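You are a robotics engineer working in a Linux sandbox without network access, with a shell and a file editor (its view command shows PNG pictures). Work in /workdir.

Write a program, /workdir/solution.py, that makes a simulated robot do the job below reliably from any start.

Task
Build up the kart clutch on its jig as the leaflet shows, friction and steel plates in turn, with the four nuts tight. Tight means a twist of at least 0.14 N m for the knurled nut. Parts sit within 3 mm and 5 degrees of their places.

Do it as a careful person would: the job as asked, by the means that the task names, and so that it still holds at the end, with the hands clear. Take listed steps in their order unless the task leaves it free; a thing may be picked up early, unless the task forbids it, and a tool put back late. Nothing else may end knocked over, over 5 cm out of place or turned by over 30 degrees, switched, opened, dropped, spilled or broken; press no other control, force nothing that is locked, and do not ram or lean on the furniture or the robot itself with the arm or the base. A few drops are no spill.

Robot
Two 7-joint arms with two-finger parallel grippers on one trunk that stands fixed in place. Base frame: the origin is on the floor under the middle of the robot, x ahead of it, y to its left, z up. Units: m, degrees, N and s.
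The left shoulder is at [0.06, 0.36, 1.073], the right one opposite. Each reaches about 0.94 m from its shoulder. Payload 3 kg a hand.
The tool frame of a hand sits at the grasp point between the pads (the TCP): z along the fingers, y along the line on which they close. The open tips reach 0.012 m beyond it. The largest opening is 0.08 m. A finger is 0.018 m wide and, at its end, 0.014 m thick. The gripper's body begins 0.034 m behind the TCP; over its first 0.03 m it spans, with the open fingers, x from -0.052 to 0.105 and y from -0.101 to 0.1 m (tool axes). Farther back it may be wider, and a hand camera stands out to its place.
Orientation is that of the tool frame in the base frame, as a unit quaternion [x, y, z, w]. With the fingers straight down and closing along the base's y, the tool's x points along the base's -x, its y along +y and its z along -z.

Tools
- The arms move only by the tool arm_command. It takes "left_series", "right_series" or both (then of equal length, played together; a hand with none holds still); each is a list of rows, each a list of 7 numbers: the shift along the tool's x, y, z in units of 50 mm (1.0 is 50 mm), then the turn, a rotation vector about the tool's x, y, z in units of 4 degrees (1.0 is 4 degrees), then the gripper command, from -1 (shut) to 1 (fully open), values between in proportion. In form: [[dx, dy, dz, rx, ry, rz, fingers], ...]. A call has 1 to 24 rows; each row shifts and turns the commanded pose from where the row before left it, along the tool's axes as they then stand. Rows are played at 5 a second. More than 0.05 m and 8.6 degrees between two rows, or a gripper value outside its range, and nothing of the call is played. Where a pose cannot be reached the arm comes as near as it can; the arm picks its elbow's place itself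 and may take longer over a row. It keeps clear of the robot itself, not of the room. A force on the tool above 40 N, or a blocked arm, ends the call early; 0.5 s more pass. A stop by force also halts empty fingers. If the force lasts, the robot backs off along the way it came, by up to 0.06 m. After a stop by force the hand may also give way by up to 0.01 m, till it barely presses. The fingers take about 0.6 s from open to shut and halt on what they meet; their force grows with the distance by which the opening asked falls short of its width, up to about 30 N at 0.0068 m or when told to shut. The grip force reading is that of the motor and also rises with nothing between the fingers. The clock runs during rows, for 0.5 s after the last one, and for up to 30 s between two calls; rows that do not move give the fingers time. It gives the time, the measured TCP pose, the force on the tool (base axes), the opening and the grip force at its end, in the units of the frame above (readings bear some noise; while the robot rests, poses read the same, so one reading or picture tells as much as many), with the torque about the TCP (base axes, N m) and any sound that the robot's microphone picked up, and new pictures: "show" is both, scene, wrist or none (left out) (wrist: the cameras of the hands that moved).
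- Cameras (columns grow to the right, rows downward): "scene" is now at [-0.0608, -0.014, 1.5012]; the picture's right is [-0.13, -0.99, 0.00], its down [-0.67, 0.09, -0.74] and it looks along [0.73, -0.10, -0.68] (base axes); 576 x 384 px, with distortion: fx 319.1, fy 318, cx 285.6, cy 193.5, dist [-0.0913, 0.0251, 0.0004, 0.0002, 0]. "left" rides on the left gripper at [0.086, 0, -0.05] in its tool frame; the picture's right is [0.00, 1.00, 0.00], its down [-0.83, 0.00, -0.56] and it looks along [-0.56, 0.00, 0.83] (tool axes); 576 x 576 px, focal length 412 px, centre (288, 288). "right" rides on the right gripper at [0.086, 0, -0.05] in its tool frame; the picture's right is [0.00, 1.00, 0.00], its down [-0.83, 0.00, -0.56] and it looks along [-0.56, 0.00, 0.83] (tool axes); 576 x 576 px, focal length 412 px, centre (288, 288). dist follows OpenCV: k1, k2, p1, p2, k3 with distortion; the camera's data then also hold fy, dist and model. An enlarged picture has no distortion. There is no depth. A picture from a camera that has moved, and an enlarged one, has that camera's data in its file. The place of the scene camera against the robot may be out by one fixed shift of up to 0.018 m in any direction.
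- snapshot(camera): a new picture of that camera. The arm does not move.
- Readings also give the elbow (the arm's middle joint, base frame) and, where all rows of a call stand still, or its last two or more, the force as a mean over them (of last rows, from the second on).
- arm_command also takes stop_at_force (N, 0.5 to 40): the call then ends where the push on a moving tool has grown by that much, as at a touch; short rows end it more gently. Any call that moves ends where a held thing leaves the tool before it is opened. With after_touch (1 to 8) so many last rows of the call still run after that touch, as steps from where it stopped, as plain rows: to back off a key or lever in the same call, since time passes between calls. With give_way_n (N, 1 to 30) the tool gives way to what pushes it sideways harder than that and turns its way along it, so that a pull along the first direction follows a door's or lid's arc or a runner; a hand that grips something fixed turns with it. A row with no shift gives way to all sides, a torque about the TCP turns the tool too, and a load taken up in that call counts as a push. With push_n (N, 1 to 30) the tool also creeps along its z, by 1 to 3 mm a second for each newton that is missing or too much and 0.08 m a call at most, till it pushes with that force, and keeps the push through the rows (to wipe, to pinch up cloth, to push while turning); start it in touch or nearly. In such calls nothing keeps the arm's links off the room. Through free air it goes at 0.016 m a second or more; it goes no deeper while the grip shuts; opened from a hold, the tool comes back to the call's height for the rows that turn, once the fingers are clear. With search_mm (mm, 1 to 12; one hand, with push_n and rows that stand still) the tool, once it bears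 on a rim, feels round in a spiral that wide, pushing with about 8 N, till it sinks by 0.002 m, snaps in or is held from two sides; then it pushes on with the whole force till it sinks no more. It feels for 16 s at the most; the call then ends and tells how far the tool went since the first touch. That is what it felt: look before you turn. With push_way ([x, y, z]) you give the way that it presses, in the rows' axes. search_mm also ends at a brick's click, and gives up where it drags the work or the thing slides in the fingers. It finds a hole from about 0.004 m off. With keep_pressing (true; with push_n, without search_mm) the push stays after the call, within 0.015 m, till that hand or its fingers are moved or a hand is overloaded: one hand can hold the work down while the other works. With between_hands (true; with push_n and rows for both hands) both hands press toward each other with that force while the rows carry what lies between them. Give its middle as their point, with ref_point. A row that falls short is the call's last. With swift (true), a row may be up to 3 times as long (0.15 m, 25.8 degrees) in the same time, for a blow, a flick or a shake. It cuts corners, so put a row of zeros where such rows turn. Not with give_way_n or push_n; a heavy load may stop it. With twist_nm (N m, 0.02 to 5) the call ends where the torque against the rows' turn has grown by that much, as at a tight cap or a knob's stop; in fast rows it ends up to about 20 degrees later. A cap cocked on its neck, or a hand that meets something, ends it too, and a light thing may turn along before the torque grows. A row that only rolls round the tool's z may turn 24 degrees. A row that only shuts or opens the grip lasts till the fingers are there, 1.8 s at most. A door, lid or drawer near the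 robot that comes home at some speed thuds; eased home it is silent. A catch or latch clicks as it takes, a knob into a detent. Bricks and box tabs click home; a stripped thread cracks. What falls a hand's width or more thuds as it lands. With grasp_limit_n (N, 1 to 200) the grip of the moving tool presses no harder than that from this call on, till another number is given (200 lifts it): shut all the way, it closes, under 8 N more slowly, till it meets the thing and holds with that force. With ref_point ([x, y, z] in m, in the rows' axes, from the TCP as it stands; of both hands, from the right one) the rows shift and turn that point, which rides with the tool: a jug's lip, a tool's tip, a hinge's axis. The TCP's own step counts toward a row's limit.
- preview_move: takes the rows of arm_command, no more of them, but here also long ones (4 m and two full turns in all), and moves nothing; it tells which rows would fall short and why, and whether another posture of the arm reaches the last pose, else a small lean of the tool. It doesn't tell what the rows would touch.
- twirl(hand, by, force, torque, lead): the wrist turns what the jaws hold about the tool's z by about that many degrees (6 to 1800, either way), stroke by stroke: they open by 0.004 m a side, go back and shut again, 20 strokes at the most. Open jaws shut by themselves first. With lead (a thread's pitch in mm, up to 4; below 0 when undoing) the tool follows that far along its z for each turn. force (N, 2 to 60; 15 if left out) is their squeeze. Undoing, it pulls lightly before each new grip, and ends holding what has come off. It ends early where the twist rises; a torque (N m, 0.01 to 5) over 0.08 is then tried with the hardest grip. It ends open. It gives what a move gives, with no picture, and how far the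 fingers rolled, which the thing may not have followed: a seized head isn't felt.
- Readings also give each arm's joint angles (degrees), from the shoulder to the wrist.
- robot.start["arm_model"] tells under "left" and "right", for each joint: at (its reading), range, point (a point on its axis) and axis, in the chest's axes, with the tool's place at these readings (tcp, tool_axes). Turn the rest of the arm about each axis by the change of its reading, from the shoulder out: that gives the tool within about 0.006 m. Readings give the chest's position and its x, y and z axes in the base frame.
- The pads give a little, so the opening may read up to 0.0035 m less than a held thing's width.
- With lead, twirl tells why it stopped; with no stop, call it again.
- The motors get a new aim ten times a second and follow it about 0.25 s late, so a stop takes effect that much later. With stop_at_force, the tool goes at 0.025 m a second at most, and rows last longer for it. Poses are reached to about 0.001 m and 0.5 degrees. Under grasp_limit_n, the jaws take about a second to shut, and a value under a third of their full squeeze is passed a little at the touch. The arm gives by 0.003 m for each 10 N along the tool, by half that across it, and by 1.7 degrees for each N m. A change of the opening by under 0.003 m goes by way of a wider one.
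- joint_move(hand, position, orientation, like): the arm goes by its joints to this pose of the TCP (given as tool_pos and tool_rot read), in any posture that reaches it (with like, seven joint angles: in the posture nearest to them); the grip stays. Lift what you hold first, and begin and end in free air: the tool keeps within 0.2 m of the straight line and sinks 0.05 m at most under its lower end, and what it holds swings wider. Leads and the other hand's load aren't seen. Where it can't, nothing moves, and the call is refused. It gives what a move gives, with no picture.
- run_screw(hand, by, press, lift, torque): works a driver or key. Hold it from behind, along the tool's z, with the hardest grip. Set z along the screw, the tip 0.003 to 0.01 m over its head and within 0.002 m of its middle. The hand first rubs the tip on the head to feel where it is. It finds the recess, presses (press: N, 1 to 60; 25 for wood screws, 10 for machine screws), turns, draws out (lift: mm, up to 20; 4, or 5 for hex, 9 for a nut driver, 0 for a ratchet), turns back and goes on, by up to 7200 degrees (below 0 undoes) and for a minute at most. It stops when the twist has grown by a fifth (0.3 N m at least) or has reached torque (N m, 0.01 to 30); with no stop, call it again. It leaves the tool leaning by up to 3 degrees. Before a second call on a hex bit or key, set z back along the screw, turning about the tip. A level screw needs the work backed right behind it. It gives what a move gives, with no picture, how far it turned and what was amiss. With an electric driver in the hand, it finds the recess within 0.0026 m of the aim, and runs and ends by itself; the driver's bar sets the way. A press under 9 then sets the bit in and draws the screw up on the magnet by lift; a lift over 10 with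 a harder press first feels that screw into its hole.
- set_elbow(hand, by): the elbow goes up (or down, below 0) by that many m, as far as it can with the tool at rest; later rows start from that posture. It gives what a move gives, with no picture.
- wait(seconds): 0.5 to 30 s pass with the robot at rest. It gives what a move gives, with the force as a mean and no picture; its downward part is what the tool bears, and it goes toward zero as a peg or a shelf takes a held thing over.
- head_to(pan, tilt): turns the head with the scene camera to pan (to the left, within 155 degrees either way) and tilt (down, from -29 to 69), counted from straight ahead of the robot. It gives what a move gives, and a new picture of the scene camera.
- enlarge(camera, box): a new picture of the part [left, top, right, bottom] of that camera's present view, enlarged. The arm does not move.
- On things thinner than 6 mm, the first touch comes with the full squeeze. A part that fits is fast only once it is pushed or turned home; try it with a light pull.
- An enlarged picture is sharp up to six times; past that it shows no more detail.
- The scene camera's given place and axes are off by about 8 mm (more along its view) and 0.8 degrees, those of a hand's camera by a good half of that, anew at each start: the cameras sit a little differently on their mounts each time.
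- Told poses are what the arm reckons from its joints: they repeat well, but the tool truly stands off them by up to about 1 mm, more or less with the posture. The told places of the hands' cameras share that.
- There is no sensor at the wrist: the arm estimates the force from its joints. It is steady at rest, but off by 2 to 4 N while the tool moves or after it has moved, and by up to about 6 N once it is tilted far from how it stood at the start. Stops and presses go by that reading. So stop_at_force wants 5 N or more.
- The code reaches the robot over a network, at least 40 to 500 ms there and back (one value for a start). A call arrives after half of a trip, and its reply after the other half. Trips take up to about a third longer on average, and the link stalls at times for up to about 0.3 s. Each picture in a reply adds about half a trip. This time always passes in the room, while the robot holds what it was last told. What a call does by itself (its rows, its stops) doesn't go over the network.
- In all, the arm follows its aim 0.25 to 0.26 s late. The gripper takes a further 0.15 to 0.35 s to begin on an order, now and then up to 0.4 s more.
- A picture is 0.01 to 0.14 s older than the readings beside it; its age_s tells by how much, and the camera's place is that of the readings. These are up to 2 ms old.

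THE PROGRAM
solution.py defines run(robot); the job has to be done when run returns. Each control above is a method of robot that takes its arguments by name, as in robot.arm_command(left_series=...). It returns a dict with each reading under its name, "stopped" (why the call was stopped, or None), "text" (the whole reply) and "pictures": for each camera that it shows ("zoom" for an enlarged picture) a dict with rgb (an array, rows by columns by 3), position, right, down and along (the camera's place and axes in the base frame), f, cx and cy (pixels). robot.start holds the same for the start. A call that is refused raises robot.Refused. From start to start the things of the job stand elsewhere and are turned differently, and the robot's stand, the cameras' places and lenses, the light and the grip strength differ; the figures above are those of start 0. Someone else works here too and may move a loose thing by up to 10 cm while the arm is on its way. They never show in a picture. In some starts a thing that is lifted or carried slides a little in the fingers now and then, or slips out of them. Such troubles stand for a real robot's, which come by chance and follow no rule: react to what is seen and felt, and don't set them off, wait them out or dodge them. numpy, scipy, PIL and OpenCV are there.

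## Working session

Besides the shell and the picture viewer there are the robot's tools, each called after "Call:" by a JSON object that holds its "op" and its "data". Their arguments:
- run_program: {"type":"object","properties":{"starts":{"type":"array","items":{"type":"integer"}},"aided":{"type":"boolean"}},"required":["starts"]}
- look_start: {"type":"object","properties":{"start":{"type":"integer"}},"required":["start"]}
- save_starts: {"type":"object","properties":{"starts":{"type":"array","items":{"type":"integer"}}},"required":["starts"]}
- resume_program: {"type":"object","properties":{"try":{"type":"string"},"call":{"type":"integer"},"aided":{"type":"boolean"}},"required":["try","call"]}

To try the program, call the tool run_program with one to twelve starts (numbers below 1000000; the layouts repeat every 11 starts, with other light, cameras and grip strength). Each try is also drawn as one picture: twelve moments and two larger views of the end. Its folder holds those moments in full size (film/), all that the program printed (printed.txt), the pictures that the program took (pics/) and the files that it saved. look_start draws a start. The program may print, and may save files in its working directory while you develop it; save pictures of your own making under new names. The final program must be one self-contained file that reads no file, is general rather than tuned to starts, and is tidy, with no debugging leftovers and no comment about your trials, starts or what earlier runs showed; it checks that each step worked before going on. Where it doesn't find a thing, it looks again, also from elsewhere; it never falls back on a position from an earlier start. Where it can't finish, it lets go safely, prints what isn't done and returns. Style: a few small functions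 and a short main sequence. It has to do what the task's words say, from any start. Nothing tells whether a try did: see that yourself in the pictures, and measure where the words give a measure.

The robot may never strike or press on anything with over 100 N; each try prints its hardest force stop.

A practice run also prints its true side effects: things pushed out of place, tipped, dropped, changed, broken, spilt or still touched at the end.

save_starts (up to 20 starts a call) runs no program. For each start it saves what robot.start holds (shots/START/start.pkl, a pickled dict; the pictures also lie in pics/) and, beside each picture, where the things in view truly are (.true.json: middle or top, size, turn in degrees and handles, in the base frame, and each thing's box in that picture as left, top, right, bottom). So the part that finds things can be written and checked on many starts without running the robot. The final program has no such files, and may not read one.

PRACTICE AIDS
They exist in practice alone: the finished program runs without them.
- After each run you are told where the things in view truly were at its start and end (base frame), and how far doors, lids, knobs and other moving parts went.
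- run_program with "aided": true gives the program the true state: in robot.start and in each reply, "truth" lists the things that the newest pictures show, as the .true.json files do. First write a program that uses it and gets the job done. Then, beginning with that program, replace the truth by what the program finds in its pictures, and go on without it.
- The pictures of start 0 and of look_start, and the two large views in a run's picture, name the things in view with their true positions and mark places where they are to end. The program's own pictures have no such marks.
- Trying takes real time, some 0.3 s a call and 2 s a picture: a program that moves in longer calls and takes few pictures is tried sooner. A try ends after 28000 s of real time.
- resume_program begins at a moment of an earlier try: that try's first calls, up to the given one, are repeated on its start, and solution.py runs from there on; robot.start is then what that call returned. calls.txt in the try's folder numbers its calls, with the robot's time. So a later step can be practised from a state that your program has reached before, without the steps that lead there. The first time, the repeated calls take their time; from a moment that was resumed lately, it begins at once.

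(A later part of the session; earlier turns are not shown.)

View /workdir/tmp/a.png

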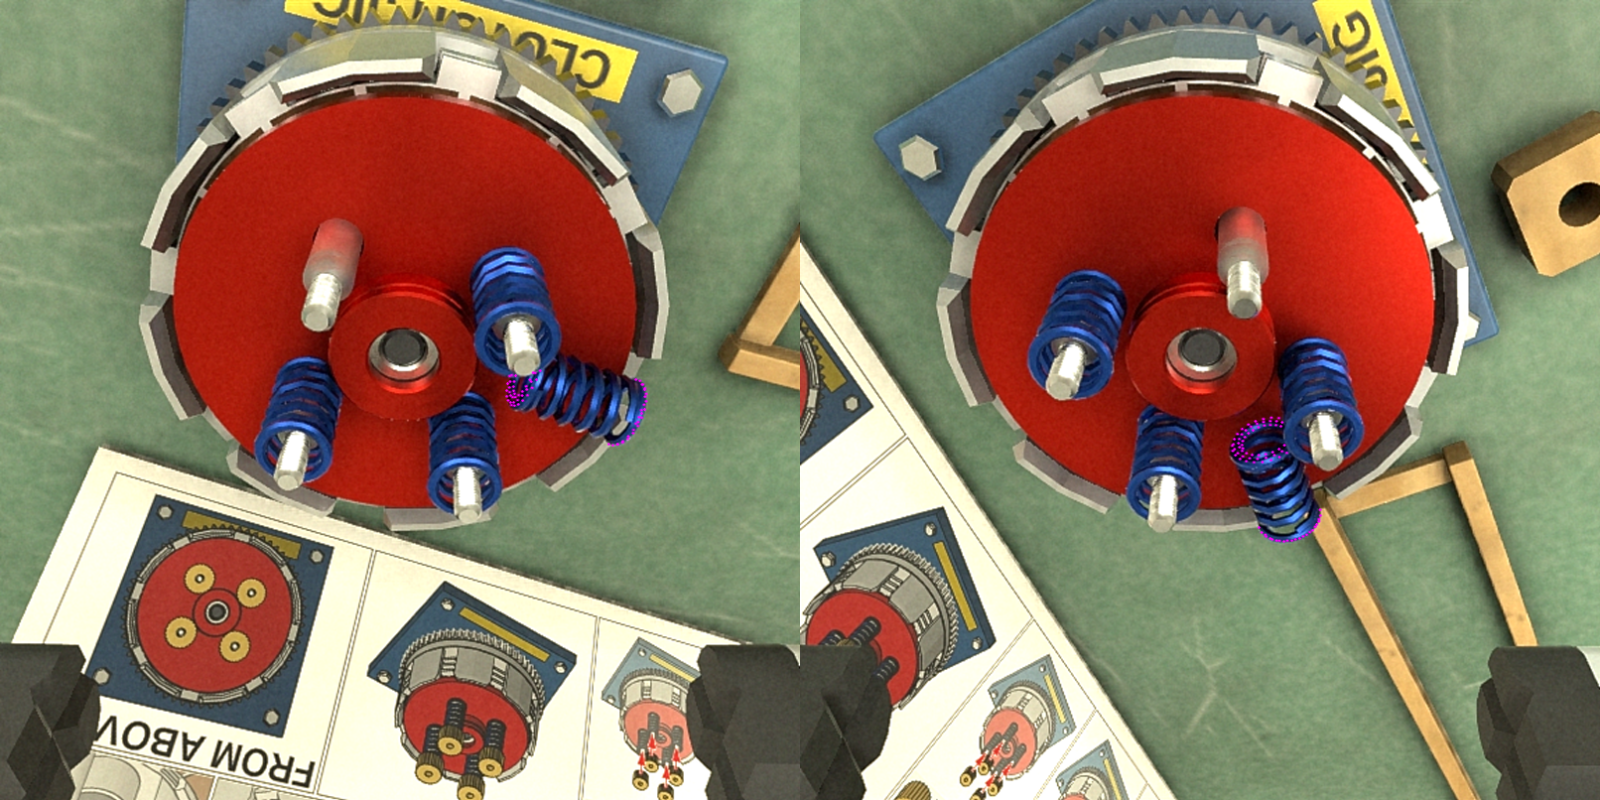

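```bash
cd /workdir && wc -l src/*.py && cat src/f_handling.py
```

```text
  114 src/a_geometry.py
  207 src/b_shapes.py
  390 src/c_vision.py
  157 src/d_arm.py
  245 src/e_bench.py
  298 src/f_handling.py
   66 src/g_nuts.py
  200 src/h_main.py
 1677 total
# ---------------------------------------------------------------- taking and placing

@dataclass
class Grip:
    """How a kind of part is held. Heights count from its underside."""
    width: float         # the opening of the fingers on it
    tip: float           # the height of the fingertips
    middle: float        # the height of the middle of the contact
    yaw: float = 0.0     # the tool's yaw against the part's
    at: tuple = (0, 0)   # where on the part, seen from above
    room: float = 12.0   # how much wider the fingers stand before they grip; below 0 for a grip from inside
    doubt: float = 2.5   # how far the opening may differ from the width
    depth: float = 0.0   # how far the fingertips reach past the middle, if that is given in place of their height

    def bite(self, lean):
        """How far the fingertips reach past the middle of the contact."""
        cos, sin, _ = heading(lean)
        return self.depth or (self.middle - self.tip - 9 * abs(sin)) / cos

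    def tool(self, lean):
        """The tool's pose in the part's frame."""
        return tool_pose((*self.at, self.middle), self.yaw, lean) @ pose((0, 0, self.bite(lean) - TIP))


GRIPS = {SLEEVE: Grip(24.2, 5, 12), BASKET: Grip(5.8, 27, 37, yaw=22.5, at=58.8 * heading(-67.5)[:2], room=15),
         WASHER: Grip(34.5, -1, 1.5), HUB: Grip(64.5, 25, 34, yaw=45), FRICTION: Grip(53, -2, 1.5, room=-11, doubt=5),
         STEEL: Grip(52, -2, 1, room=-13, doubt=5), PUSHER: Grip(8.5, 13, 17, doubt=1.3), BEARING: Grip(24.8, 1.5, 5),
         PRESSURE: Grip(33.4, 6.5, 12), SPRING: Grip(16, 14, 21, room=10), NUT: Grip(20.5, 2, 7, room=10)}
FAR_GRIPS = {SLEEVE: [GRIPS[SLEEVE], Grip(24.2, 11.5, 15, room=10)],
             WASHER: [GRIPS[WASHER]] + [Grip(34.5, -1, 1.5, at=(x, 0), room=6) for x in (-5, 5)],
             HUB: [Grip(9.5, 25, 35, yaw=yaw, at=POSTS[0], room=10) for yaw in (15, 45, 75)],
             FRICTION: [GRIPS[FRICTION], Grip(15, -3, 1.5, yaw=22.5, at=47.1 * heading(-67.5)[:2], room=10)],
             STEEL: [GRIPS[STEEL], Grip(18, -3, 1, yaw=22.5, at=44.5 * heading(-67.5)[:2], room=10)],
             PRESSURE: [Grip(33.4, 6.5, 12, yaw=yaw) for yaw in range(0, 90, 15)]}
LEANS, FAR_LEANS = (0, 4, 7, 10, 14, 18), (0, 7, 14, 21, 28, 35, -14, -21, -28, -35, -42)
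OFFSETS = [(0, 0), (0, 0), (-0.7, 0), (0.7, 0), (0, 0.7), (0, -0.7), (-1.4, 0), (1.4, 0)]  # ahead and aside, in turn


@dataclass
class Plan:
    """How a part is to be moved: with what grip, from which pose and to which."""
    arm: Arm
    thing: Thing
    grip: Grip
    lean: float
    start: np.ndarray
    end: np.ndarray
    merit: float
    rough: bool = False  # whether the part may sit in the fingers in any way


def merit_of(bench, arm, thing, where, grip, lean, future=()):
    """How well the hand gets at a part in this pose; None if it does not."""
    tool, hand = where @ grip.tool(lean), hand_points(grip.width + max(grip.room, 0))
    points = carry(raised(tool, 2), hand)
    lowest, body = points[:, 2].min() - 2 - bench.z, points[hand[:, 2] < -25, 2].min() - bench.z
    if not arm.reaches(tool) or lowest < -4 or body < (16 if tilt_of(where) < 3 else 6):
        return None
    others = [other for other in (*bench.loose, *bench.built, bench.jig, *future) if other is not thing]
    room = clearance(points, others + [rest for rest in bench.rests if apart(rest.pose, where) > 12])
    over_rails = clearance(points, bench.rails)
    if grip.room < 0:
        shallow = (abs(lean) > 8 and over_rails < 1) or (lowest < -1 and (abs(lean) > 8 or not bench.leeway))
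    else:
        shallow = not thing.shape.large and grip.bite(lean) < 0
    failures = sum(apart(tool, other) < 12 and abs(tool[:3, 1] @ other[:3, 1]) > 0.85 for other in bench.failed_grips)
    if room <= -bench.leeway or shallow or failures > 1:
        return None
    comfort = min(arm.slack(tool), 20) / 6 - abs(arm.wrist_turn(tool) - 47 * arm.sign) / 120 - abs(tool[2, 1]) * 10
    return min(room, 6) + min(over_rails, 3) + 2 * min(lowest, 0) + comfort - 8 * failures


def best_of(poses, *grasp):
    """The pose that is best gripped, with its merit; None if there is none."""
    bench, arm, thing, *rest = grasp
    options = [(merit_of(bench, arm, thing, where, *rest), where) for where in poses]
    return max((option for option in options if option[0] is not None), key=lambda option: option[0], default=None)


def alike(shape, where):
    """The poses at which a part looks the same."""
    start = where if shape.period or tilt_of(where) < 1 else spun(where, bearing_of(-where[2, :2]))
    return [spun(start, angle) for angle in np.arange(0, 360, shape.period or 15)]


def make_plan(bench, arms, things, end, grips, leans, start=None):
    """The best way of taking one of the parts to the end pose, from where it lies or from `start`; or None."""
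    plans = []
    for arm, thing, grip, lean in itertools.product(arms, things, grips, leans):
        take = best_of(alike(thing.shape, thing.pose if start is None else start), bench, arm, thing, grip, lean)
        put = take and best_of(alike(thing.shape, end), bench, arm, thing, grip, lean)
        if put:
            merit = take[0] + put[0] - abs(lean) / (5 if grip.room > 0 and grip.tip > -1 else 1.5) - 20 * any(grip.at)
            plans.append(Plan(arm, thing, grip, lean, take[1], put[1], merit))
    return max(plans, key=lambda plan: plan.merit, default=None)


def holds(arm):
    """Whether something keeps the fingers from going all the way."""
    return 2.5 < arm.gap < 76 and abs(arm.gap - arm.asked_gap) > 2.5


def hover(bench, plan):
    """Goes over the part and corrects the plan's start by a last look at it."""
    arm, thing, shape = plan.arm, plan.thing, plan.thing.shape
    tool = plan.start @ plan.grip.tool(plan.lean)
    arm.asked_gap = min(2 * shape.radius + 25, 80)
    height = max(max(other.top for other in bench.loose) + 8, thing.top + 30) + hand_depth(tool)
    bench.travel(arm, raised(tool, height - tool[2, 3]), settle=2)
    view = arm.close_up(thing, 16).behind(bench.built)
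    found = locate(view, shape, thing.pose, 6)
    keep(view, [found]); note("hover", desc(found), found.pose[:3, 3] - thing.pose[:3, 3], truth(arm, shape))
    if found.score < (0.42 if tilt_of(thing.pose) < 5 else 0.7 * thing.score):
        raise Setback(f"the {shape.name} is not where it was")
    turn = yaw_of(inverse(found.pose) @ thing.pose)
    turn -= wrap(turn, shape.period) if shape.period else 0
    plan.start = spun(found.pose, turn) @ inverse(thing.pose) @ plan.start


def pick(bench, plan):
    """Grips the part. Returns its pose in the tool frame."""
    arm, shape, grip = plan.arm, plan.thing.shape, plan.grip
    note("PICK", shape.name, arm.side, "lean", plan.lean, "merit", plan.merit, "yaws", *[round(yaw_of(w @ grip.tool(plan.lean) @ DOWN)) for w in (plan.start, plan.end)], "tilt", tilt_of(plan.thing.pose), "rough" * plan.rough, grip.width)
    try:
        hover(bench, plan)
    finally:
        bench.loose.remove(plan.thing)
    tool = plan.start @ grip.tool(plan.lean)
    tool = raised(tool, max(bench.z - 2 - carry(tool, hand_points(grip.width))[:, 2].min(), 0))
    up = (0, 0, 1) - tool[2, 1] * tool[:3, 1]
    arm.asked_gap = grip.width + grip.room
    arm.line_up(shifted(tool, up * (plan.thing.top + 4 + TIP - tool[2, 3])))
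    arm.feel(tool)
    bench.failed_grips.append(tool)
    if arm.pose[2, 3] > tool[2, 3] + 3.5:
        raise Setback(f"the fingers met something beside the {shape.name}")
    arm.set_gap(0 if grip.room > 0 else 80)
    note("shut", arm.gap, arm.reading("gripper_force"), arm.pose[:3, 3] - tool[:3, 3], arm.force)
    if not holds(arm) or abs(arm.gap - grip.width) > grip.doubt:
        arm.set_gap(grip.width + grip.room)
        raise Setback(f"the fingers missed the {shape.name}")
    bench.failed_grips.pop()
    held = inverse(arm.pose) @ plan.start
    held[1, 3] = inverse(grip.tool(plan.lean))[1, 3]
    return held


def look_in_hand(plan, held):
    """A picture of the part in the fingers, where it may have slid or tipped, and the part as it shows there."""
    arm, shape, guess = plan.arm, plan.thing.shape, plan.arm.pose @ held
    if not holds(arm):
        raise Setback(f"the {shape.name} slipped out of the fingers")
    view, fits = arm.close_up(Thing(shape, guess), 22), []
    for tip in (0, -4, 4, -9, 9, -15, 15):
        prior = nudged(guess, np.r_[0, 0, 0, tip * arm.pose[:3, 1]])
        found = search([view], shape, [prior], lattice((0.6, 0.6, 8), 0.3), 0.3).pose
        fits.append(refine([view], shape, found, (0.9, 0.9, 2.5, 2, 2, 2 * bool(shape.period)), prior, 0.6))
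        if fits[0].score > 0.52:
            break
    seen = max(fits, key=lambda fit: fit.score + 0.04 * (fit is fits[0]))
    keep(view, [seen]); note("in hand", desc(seen), seen.pose[:3, 3] - guess[:3, 3], turn_of(seen.pose @ inverse(guess)), truth(arm, shape))
    if seen.score < 0.33:
        raise Setback(f"the {shape.name} sits badly in the fingers")
    return view, seen


def aim(bench, view, end, guide):
    """The end pose, set right by where the shaft or stud under it shows in the picture."""
    guess = level((*end[:2, 3], bench.z), yaw_of(bench.jig.pose))
    found = search([view], guide, [guess], lattice((2.2, 2.2, 0), 0.25), 0.25).pose
    found = refine([view], guide, found, (0.8, 0.8, 0.35, 0, 0, 0), guess, 0.5)
    note("aim", guide.name, found.score, found.pose[:3, 3] - guess[:3, 3])
    return shifted(end, (found.pose[:3, 3] - guess[:3, 3]) * (found.score > 0.4))


def bring_over(bench, plan, held, where):
    tool = where @ inverse(held)
    bench.travel(plan.arm, raised(tool, bench.safe_height() - where[2, 3]), tool[2, 3] - where[2, 3], settle=2)


def lower(bench, plan, held, entry, slack, guide):
    """Carries the part over and lowers it to within `slack` of the end pose. `entry` is where it must be in line."""
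    arm = plan.arm
    for ahead, aside in OFFSETS:
        bring_over(bench, plan, held, plan.end)
        view, seen = look_in_hand(plan, held)
        held = inverse(arm.pose) @ seen.pose
        offset = carry(level((0, 0, 0), yaw_of(arm.pose @ DOWN)), (ahead, aside, 0))
        tool = shifted(aim(bench, view.behind([seen]), plan.end, guide) if guide else plan.end, offset) @ inverse(held)
        arm.line_up(raised(tool, entry + 2))
        arm.feel(raised(tool, -0.5))
        note("lowered", arm.pose[:3, 3] - tool[:3, 3], arm.force)
        if arm.pose[2, 3] < tool[2, 3] + slack and holds(arm):
            return held
    raise Setback(f"the {plan.thing.shape.name} did not go into its place")


def let_go(plan, gap=None):
    plan.arm.set_gap(gap or plan.grip.width + plan.grip.room)
    plan.arm.move(raised(plan.arm.pose, 45), 120)
    plan.arm.set_gap(80)


def back_off(arm):
    """Frees the fingers from whatever they are still on, and rises."""
    if holds(arm):
        arm.set_gap(arm.gap + (5 if arm.asked_gap < arm.gap else -11))
    arm.asked_gap = arm.gap
    arm.move(raised(arm.pose, 30), 100)


def set_down(bench, plan, held, where):
    bring_over(bench, plan, held, where)
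    plan.arm.feel(raised(where @ inverse(held), -2))


def transfer(bench, plan, entry, slack, guide=None):
    """Takes the part and lowers it to the plan's end, still held. If that fails, it is put back where it lay."""
    held = pick(bench, plan)
    try:
        return set_down(bench, plan, held, plan.end) if plan.rough else lower(bench, plan, held, entry, slack, guide)
    except Setback:
        if holds(plan.arm):
            set_down(bench, plan, held, plan.start)
            let_go(plan)
        raise


def relay_plan(bench, thing, end, leans):
    """The best way, with either hand, to a place from where the right hand can build the part in; or None."""
    shape, arms = thing.shape, [bench.left, bench.right]
    grips = FAR_GRIPS.get(shape, [GRIPS[shape]])
    if not any(best_of(alike(shape, thing.pose), bench, arm, thing, grip, lean)
               for arm, grip, lean in itertools.product(arms, grips, FAR_LEANS)):
        return None
    for places in bench.free_places(thing, 18 if shape.large else 30):
        useful = (place for place in places
                  if make_plan(bench, [bench.right], [thing], end, [GRIPS[shape]], leans, place))
        plans = (make_plan(bench, arms, [thing], place, grips, FAR_LEANS) for place in useful)
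        plans = list(itertools.islice(filter(None, plans), 3))
        if plans:
            return max(plans, key=lambda plan: plan.merit - apart(plan.start, plan.end) / 150)
    return None


def righting_plan(bench, thing):
    """A way to take a fallen part by its sides and to set it down so steeply that it falls on its foot; or None."""
    shape, places = thing.shape, bench.free_places(thing, 60)[1][:12] + bench.free_places(thing, 18)[1][:6]
    tilt, axis = tilt_of(thing.pose), bearing_of(thing.pose[:2, 2])
    lies = [(axis, tilt)] + [(axis + 180, 180 - tilt)] * (shape.steepest == 90)
    balance = bearing_of((shape.height / 2 - shape.waist, shape.radius))
    arms = bench.right, bench.left
    for arm, share, slant, (yaw, tilt) in itertools.product(arms, (0.85, 0.94), (40, 30, 15), lies):
        start = tipped(level(thing.middle - (0, 0, shape.height / 2), yaw), (0, tilt, 0), shape.height / 2)
        ends = [shape.resting(place[:3, 3], way, share * balance - 3) for place in places for way in (-60, 0, 60, 120)]
        cos, sin, _ = heading(slant)
        depth = np.clip((shape.radius - 2 - 9 * sin) / cos, 2.5, 7)
        grip = Grip(2 * shape.radius - 1, 0, shape.height / 2, room=10, depth=depth)
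        take = best_of([start], bench, arm, thing, grip, tilt - slant)
        put = take and best_of(ends, bench, arm, thing, grip, tilt - slant)
        if put:
            return Plan(arm, thing, grip, tilt - slant, start, put[1], take[0] + put[0], rough=shape is PUSHER)
    return None


def pinches(thing):
    """Yields the grips from above that would hold a small part just as it lies: how firm, the frame and the grip."""
    body = thing.body(0.7)
    for yaw in range(0, 360, 10):
        frame = level((*thing.middle[:2], body[:, 2].min()), yaw)
        local = carry(inverse(frame), body)
        for aside, tip in grid(span(12, 3), np.arange(1, local[:, 2].max() - 3, 1.5)):
            between = local[(abs(local[:, 0] - aside) < 9) & (local[:, 2] > tip)]
            if len(between) < 100:
                continue
            low, high = between[:, 1].min(), between[:, 1].max()
            pads = between[between[:, 1] < low + 0.5], between[between[:, 1] > high - 0.5]
            skew = np.linalg.norm((pads[0].mean(0) - pads[1].mean(0))[::2]) / (high - low)
            bite = min(min(pad[:, 2].max() - tip, 9 - abs(pad[:, 0].mean() - aside)) for pad in pads)
            if skew < 0.25 and bite > 2.5:
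                grip = Grip(high - low, tip, tip + bite / 2, at=(aside, (low + high) / 2), room=6, doubt=5)
                yield min(bite, 6) - 15 * skew, frame, grip


def rough_plan(bench, thing):
    """A way to take a small part just as it lies to a free place, with its top turned toward the robot; or None."""
    arm, plans = bench.right, []
    for (firmness, start, grip), lean in itertools.product(pinches(thing), (0, 10, 20, 30)):
        merit = merit_of(bench, arm, thing, start, grip, lean)
        if merit is not None:
            plans.append(Plan(arm, thing, grip, lean, start, start, merit + 2 * firmness - lean / 10, rough=True))
    places = next(filter(None, (bench.free_places(thing, margin)[1][:12] for margin in (90, 60, 18))), [])
    for turn, plan in itertools.product((180, 135, 225, 0), sorted(plans, key=lambda plan: -plan.merit)[:4]):
        yaw = yaw_of(plan.start) + turn - bearing_of(thing.pose[:2, 2])
        put = best_of([level(place[:3, 3], yaw) for place in places], bench, arm, thing, plan.grip, plan.lean)
        if put:
            return replace(plan, end=put[1])
    return None
```

```bash
cd /workdir && cat src/e_bench.py
```

```text
# ---------------------------------------------------------------- the bench

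BENCH_HEIGHT = 740.0  # a first guess, until the label has been measured
LABEL_VIEWS = {"right": [(0, 15, 230, 0), (-80, 0, 200, 0), (-10, 0, 150, 12), (0, -10, 300, 15), (70, 0, 200, -8),
                         (150, -10, 220, 0)],
               "left": [(-50, 10, 300, -15), (0, 20, 240, 0), (0, 0, 300, -12), (50, 10, 300, -15)]}
FARTHEST = 925.0      # from a shoulder, for a part that can still be fetched
STATIONS = [[(-205, -300, 0, 0), (-205, 0, 0, 0), (-205, 300, 0, 0)],
            [(-170, 170, 50, -8), (-130, -90, -40, -8), (-130, -330, 35, -8)]]


class Bench:
    """The two arms and what is known of the things before them."""

    def __init__(self, robot):
        self.left, self.right = Arm(robot, "left"), Arm(robot, "right")
        self.z, self.jig, self.label = BENCH_HEIGHT, None, None
        self.loose, self.built, self.rails, self.rests = [], [], [], []
        self.views, self.first_views = [], []
        self.failed_grips, self.leeway = [], 0.0  # the leeway is how far a planned grip may graze other things

    def safe_height(self):
        """A height over the top of everything."""
        return max([thing.top for thing in self.loose + self.built] + [self.z + HUB.height]) + 10

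    def travel(self, arm, goal, below=0.0, **options):
        """Goes up, across and down to the goal. `below` is how far a load reaches under the TCP."""
        here = arm.pose
        high = self.safe_height() + max(below, hand_depth(here), hand_depth(goal))
        if high > here[2, 3] + 3:
            arm.move(raised(here, high - here[2, 3]), 150)
        if high > goal[2, 3] + 3:
            arm.move(raised(goal, high - goal[2, 3]))
        arm.move(goal, 230 if goal[2, 3] > high - 3 else 120, **options)

    def park(self, arm):
        """Takes an arm out of the way and undoes the drift of its joints toward their limits."""
        self.travel(arm, tool_pose((480, 480 * arm.sign, self.z + 300), 0), below=70)
        arm.take_posture(PARKED)

    def find_label(self):
        for y in (-150, -400, 100):
            self.right.move(tool_pose((630, y, self.z + 260), 0))
            found = label_corners(self.right.look(), self.z + LABEL_ON_JIG[2])
            if found:
                return found[1]
        raise Setback("the jig was not found")

    def sight_label(self, arm):
        """Views of the label from all round, each with the pixels of its corners."""
        at, sightings = self.label[:3, 3], []
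        for extra in (0, 60):
            for yaw, lean, distance, aside in LABEL_VIEWS[arm.side]:
                tool = arm.viewpoint(at, yaw, lean, distance + extra, aside)
                if tool is not None:
                    arm.move(tool, settle=2)
                    view = arm.look(at, 125)
                    found = label_corners(view, at[2])
                    sightings += [(view, found[0])] if found else []
            enough = len(sightings) >= len(LABEL_VIEWS[arm.side]) - 1
            if enough and np.median(solve_mount(sightings, self.label, 30)[2]) < 0.3:
                return sightings
        raise Setback(f"the {arm.side} camera could not be calibrated")

    def feel_height(self, jig):
        """The height of the bench, from a light touch on top of the jig's shaft."""
        arm, touch = self.right, tool_pose(carry(jig, (0, 6, SHAFT.height + TIP)), 0)
        arm.asked_gap = 0
        arm.move(raised(touch, 30))
        arm.move(raised(touch, 6), 60, settle=2)
        felt = arm.feel(raised(touch, -7))
        z = arm.pose[2, 3] - TIP - SHAFT.height
        note("felt", felt, z, jig[2, 3], arm.force)
        arm.move(raised(touch, 30), 100)
        arm.asked_gap = 80
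        return z if felt and abs(z - jig[2, 3]) < 4 else jig[2, 3]

    def measure_jig(self):
        """Calibrates the right camera and finds the jig's shaft."""
        arm, views = self.right, []
        self.label = self.find_label()
        sightings = self.sight_label(arm)
        arm.mount, self.label, _ = solve_mount(sightings, self.label, 30)
        self.z = self.feel_height(self.label @ pose(-LABEL_ON_JIG))
        self.label[2, 3] = self.z + LABEL_ON_JIG[2]
        arm.mount, self.label, _ = solve_mount(sightings, self.label, (30, 30, 0.05))
        note("calibration", arm.mount[:3, 3], turn_of(arm.mount), self.label[:3, 3], yaw_of(self.label))
        guess = self.label @ pose(-LABEL_ON_JIG)
        for yaw in (60, 0):
            arm.move(tool_pose(carry(guess, (-10, 0, 110)), yaw), settle=2)
            views.append(arm.look(carry(guess, (0, 0, 35)), 70))
        found = search(views[-1:], JIG, [guess], lattice((4, 4, 0), 0.5), 0.5)
        self.jig = refine(views, JIG, found.pose, (9, 9, 0.3, 0, 0, 0.2))
        note("jig", self.jig.pose[:3, 3], yaw_of(self.jig.pose), self.jig.score, guess[:3, 3])
        if self.jig.score < 0.35:
            raise Setback("the jig's shaft was not found")

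    def calibrate_left(self):
        self.park(self.right)
        self.left.mount = solve_mount(self.sight_label(self.left), self.label, 1.0)[0]
        self.park(self.left)

    def lacks(self, shape):
        return sum(thing.shape is shape for thing in self.loose + self.built) < KIT[shape]

    def look_round(self, stations):
        self.right.asked_gap, views = 80, []
        for x, y, yaw, lean in stations:
            self.travel(self.right, tool_pose((*self.jig.pose[:2, 3] + (x, y), self.z + 260), yaw, lean), settle=1)
            views.append(self.right.look())
        return views

    def take_stock(self):
        """Lists the parts and what they are laid out on, and keeps pictures of the bench as it was found."""
        self.first_views = self.look_round(STATIONS[1] + STATIONS[0])
        for _ in range(3):
            if any(map(self.lacks, KIT)):
                self.survey()
        for thing in self.loose:
            view = nearest(self.views, thing.pose)
            if thing.shape in RESTS:
                self.rests.append(find_rest(view, Thing(RESTS[thing.shape], level((*thing.pose[:2, 3], self.z))), 6))
            elif thing.shape.stand:
                self.rails.append(rails_under(view, thing))

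    def survey(self, wanted=None, stations=STATIONS[0], strays=()):
        """Looks over the bench and lists the loose parts. A wanted kind is also sought fallen over or on the jig."""
        self.views = self.look_round(stations)
        self.rests = [find_rest(nearest(self.views, rest.pose), rest, 14) for rest in self.rests]
        known, self.loose = self.loose, list(strays)
        seen = [thing for shape in filter(self.lacks, KIT) for view in self.views
                for thing in spot(view, shape, self.z + shape.stand)]
        keep_survey(self, seen)
        for old in known:
            unseen = not any(view.inside(view.project(old.middle)) for view in self.views)
            if self.lacks(old.shape) and (unseen or any(thing.score > 0.3 and old.matches(thing) for thing in seen)):
                self.loose.append(old)
        for thing in self.worth_a_look(seen, heaped=False):
            if wanted or thing.promise < 0.6:
                thing = self.examine(thing.shape, thing.middle, 20, upright=True)
            if thing and (thing.score > 0.52 or not wanted) and self.has_room(thing, heaped=False):
                self.loose.append(thing)
        if wanted and self.lacks(wanted):
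            self.loose += self.hunt(wanted, [thing for thing in seen if thing.shape is wanted and wanted.large])
        note("survey", len(self.loose) + len(self.built), [(t.shape.name[-6:], *t.pose[:2, 3].round().astype(int).tolist(), round(float(t.score), 2)) for t in self.loose])

    def hunt(self, shape, seen):
        """A list with the likeliest stray part of that kind, wherever and however it lies; empty if none shows."""
        for view in self.views:
            earlier = nearest(self.first_views, view.camera)
            seen += new_patches(view, earlier, shape, self.z + 12, self.built + self.loose)
        for thing in seen:
            may_be_wood = shape.colour == "yellow" and clearance(thing.points, self.rails + self.rests) < 8
            thing.score *= 0.5 if may_be_wood else 1
        places = [(thing.middle, 30 if shape.large else 16) for thing in self.worth_a_look(seen, heaped=True)]
        top = max([thing.pose[2, 3] + min(thing.shape.height, 20) for thing in self.built], default=self.z + 22)
        places.insert(2, (np.r_[self.jig.pose[:2, 3], min(top, self.z + 80) + shape.height / 2], 60))
        found = []
        for at, reach in places[:6]:
            thing = self.examine(shape, at, reach)
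            if thing and self.has_room(thing, heaped=True):
                found.append(thing)
                if thing.score > 0.56:
                    break
        return ranked(found)[:1]

    def worth_a_look(self, seen, heaped):
        """Yields those of the parts seen that may be ones that are still lacking, the likeliest first."""
        tried = []
        for thing in sorted(seen, key=lambda thing: -thing.promise):
            near = any(np.linalg.norm((thing.middle - arm.shoulder)[:2]) < FARTHEST for arm in (self.left, self.right))
            if thing.score > 0.28 and near and self.lacks(thing.shape) and self.has_room(thing, heaped):
                gaps = [apart(thing.pose, other.pose) for other in tried if other.shape is thing.shape]
                if min(gaps, default=np.inf) > 10 + thing.shape.radius / 5:
                    tried.append(thing)
                    yield thing

    def has_room(self, thing, heaped):
        """Whether none of the known things could account for this one. In a heap, large parts may overlap others."""
        def clashes(other):
            radii = thing.shape.radius + other.shape.radius
            return apart(thing.pose, other.pose) < radii * (0.2 if heaped and radii > 50 else 0.8)

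        return (not any(map(clashes, self.loose)) and (heaped or apart(thing.pose, self.jig.pose) > 80)
                and all(np.linalg.norm(thing.pose[:3, 3] - other.pose[:3, 3]) > 5 for other in self.built))

    def examine(self, shape, at, reach, upright=False):
        """The part that lies within `reach` of a point, from close looks from two sides; None if there is none."""
        arm, views = self.right, []
        size = 2.2 * (shape.radius + reach) + shape.height / 2
        distance = 1.2 * (self.safe_height() + 70 - at[2]) + shape.radius + reach / 2
        for angles in ([(0, 0), (0, 15), (0, 30)], [(50, 0), (50, 12), (35, 28), (-35, 20)]):
            tools = [arm.viewpoint(at, yaw, lean, distance) for yaw, lean in angles]
            for tool in [tool for tool in tools if tool is not None][:1]:
                self.travel(arm, tool, settle=2)
                views.append(arm.look(at, size))
        found = []
        for steepest in (0,) if upright else (0, shape.steepest):
            if views and not any(thing.score > 0.6 for thing in found):
                fits = filter(self.could_rest, pin_down(views, shape, at, reach, steepest, [self.jig, *self.built]))
                found += [fit for fit in fits if steepest or tilt_of(fit.pose) < 5]
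        [keep(view, ranked(found)[:1], at=at, reach=reach, shape=shape.name, known=[pack(t) for t in [self.jig, *self.built]]) for view in views]
        note("examined", *([desc(best(found)), best(found).middle - at, truth(arm, shape, best(found))] if found else [shape.name, at, "none", truth(arm, shape)]), len(views), len(found))
        return best(replace(thing, pose=raised(thing.pose, max(self.z - thing.pose[2, 3], 0)))
                    for thing in found if thing.score > 0.42)

    def could_rest(self, thing):
        """Whether a part could lie like this: as it was laid out, fallen over on the bench, or against something."""
        shape, lowest = thing.shape, 2 * thing.middle[2] - thing.top - self.z
        if -8 < lowest < shape.stand + 4 and (shape.topples or tilt_of(thing.pose) < 10 or thing.score > 0.56):
            return True
        others = [self.jig, *self.built, *self.loose, *self.rails, *self.rests]
        return clearance(np.vstack([thing.points, thing.body(2.5)]), others) < 5

    def find(self, shape):
        """The loose parts of that kind, or only one that lies on the jig. If none is known, looks from elsewhere."""
        for stations in (None, *STATIONS):
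            if stations:
                self.survey(shape, stations)
            things = sorted((thing for thing in self.loose if thing.shape is shape),
                            key=lambda thing: apart(thing.pose, self.jig.pose))
            if things and apart(things[0].pose, self.jig.pose) < 65 + shape.radius:
                return things[:1]
            if things:
                return sorted(things, key=lambda thing: np.linalg.norm(thing.pose[:2, 3] - self.right.shoulder[:2]))
        raise Missing(f"no {shape.name} was found")

    def free_places(self, thing, margin):
        """Where a part could be set down: the empty rails if it is a plate, and the nearest spots of bare bench."""
        shape, others = thing.shape, [other for other in self.loose if other is not thing]

        def free(place):
            return (np.linalg.norm(place[:2, 3] - self.right.shoulder[:2]) < 785
                    and apart(place, self.jig.pose) > 140 + shape.radius / 2 and apart(place, thing.pose) > 20
                    and all(apart(place, other.pose) > shape.radius + other.shape.radius + margin for other in others))

        def bare(place):
            view, radii = nearest(self.views, place), (shape.radius + 12) * np.array([0.3, 0.6, 0.8, 1])
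            return all(colour_share(view, "bench", place[:3, 3], [(radius, 0)])[0] > 0.9 for radius in radii)

        rails = [raised(rails.pose, RAILS.height) for rails in self.rails if shape.stand == RAILS.height]
        spots = [level(at, yaw_of(thing.pose)) for at in grid(span(280, 20), span(440, 20), [0]) + self.jig.pose[:3, 3]]
        spots = sorted(filter(free, spots), key=lambda place: apart(place, thing.pose))
        return list(filter(free, rails)), list(itertools.islice(filter(bare, spots), 30))
```

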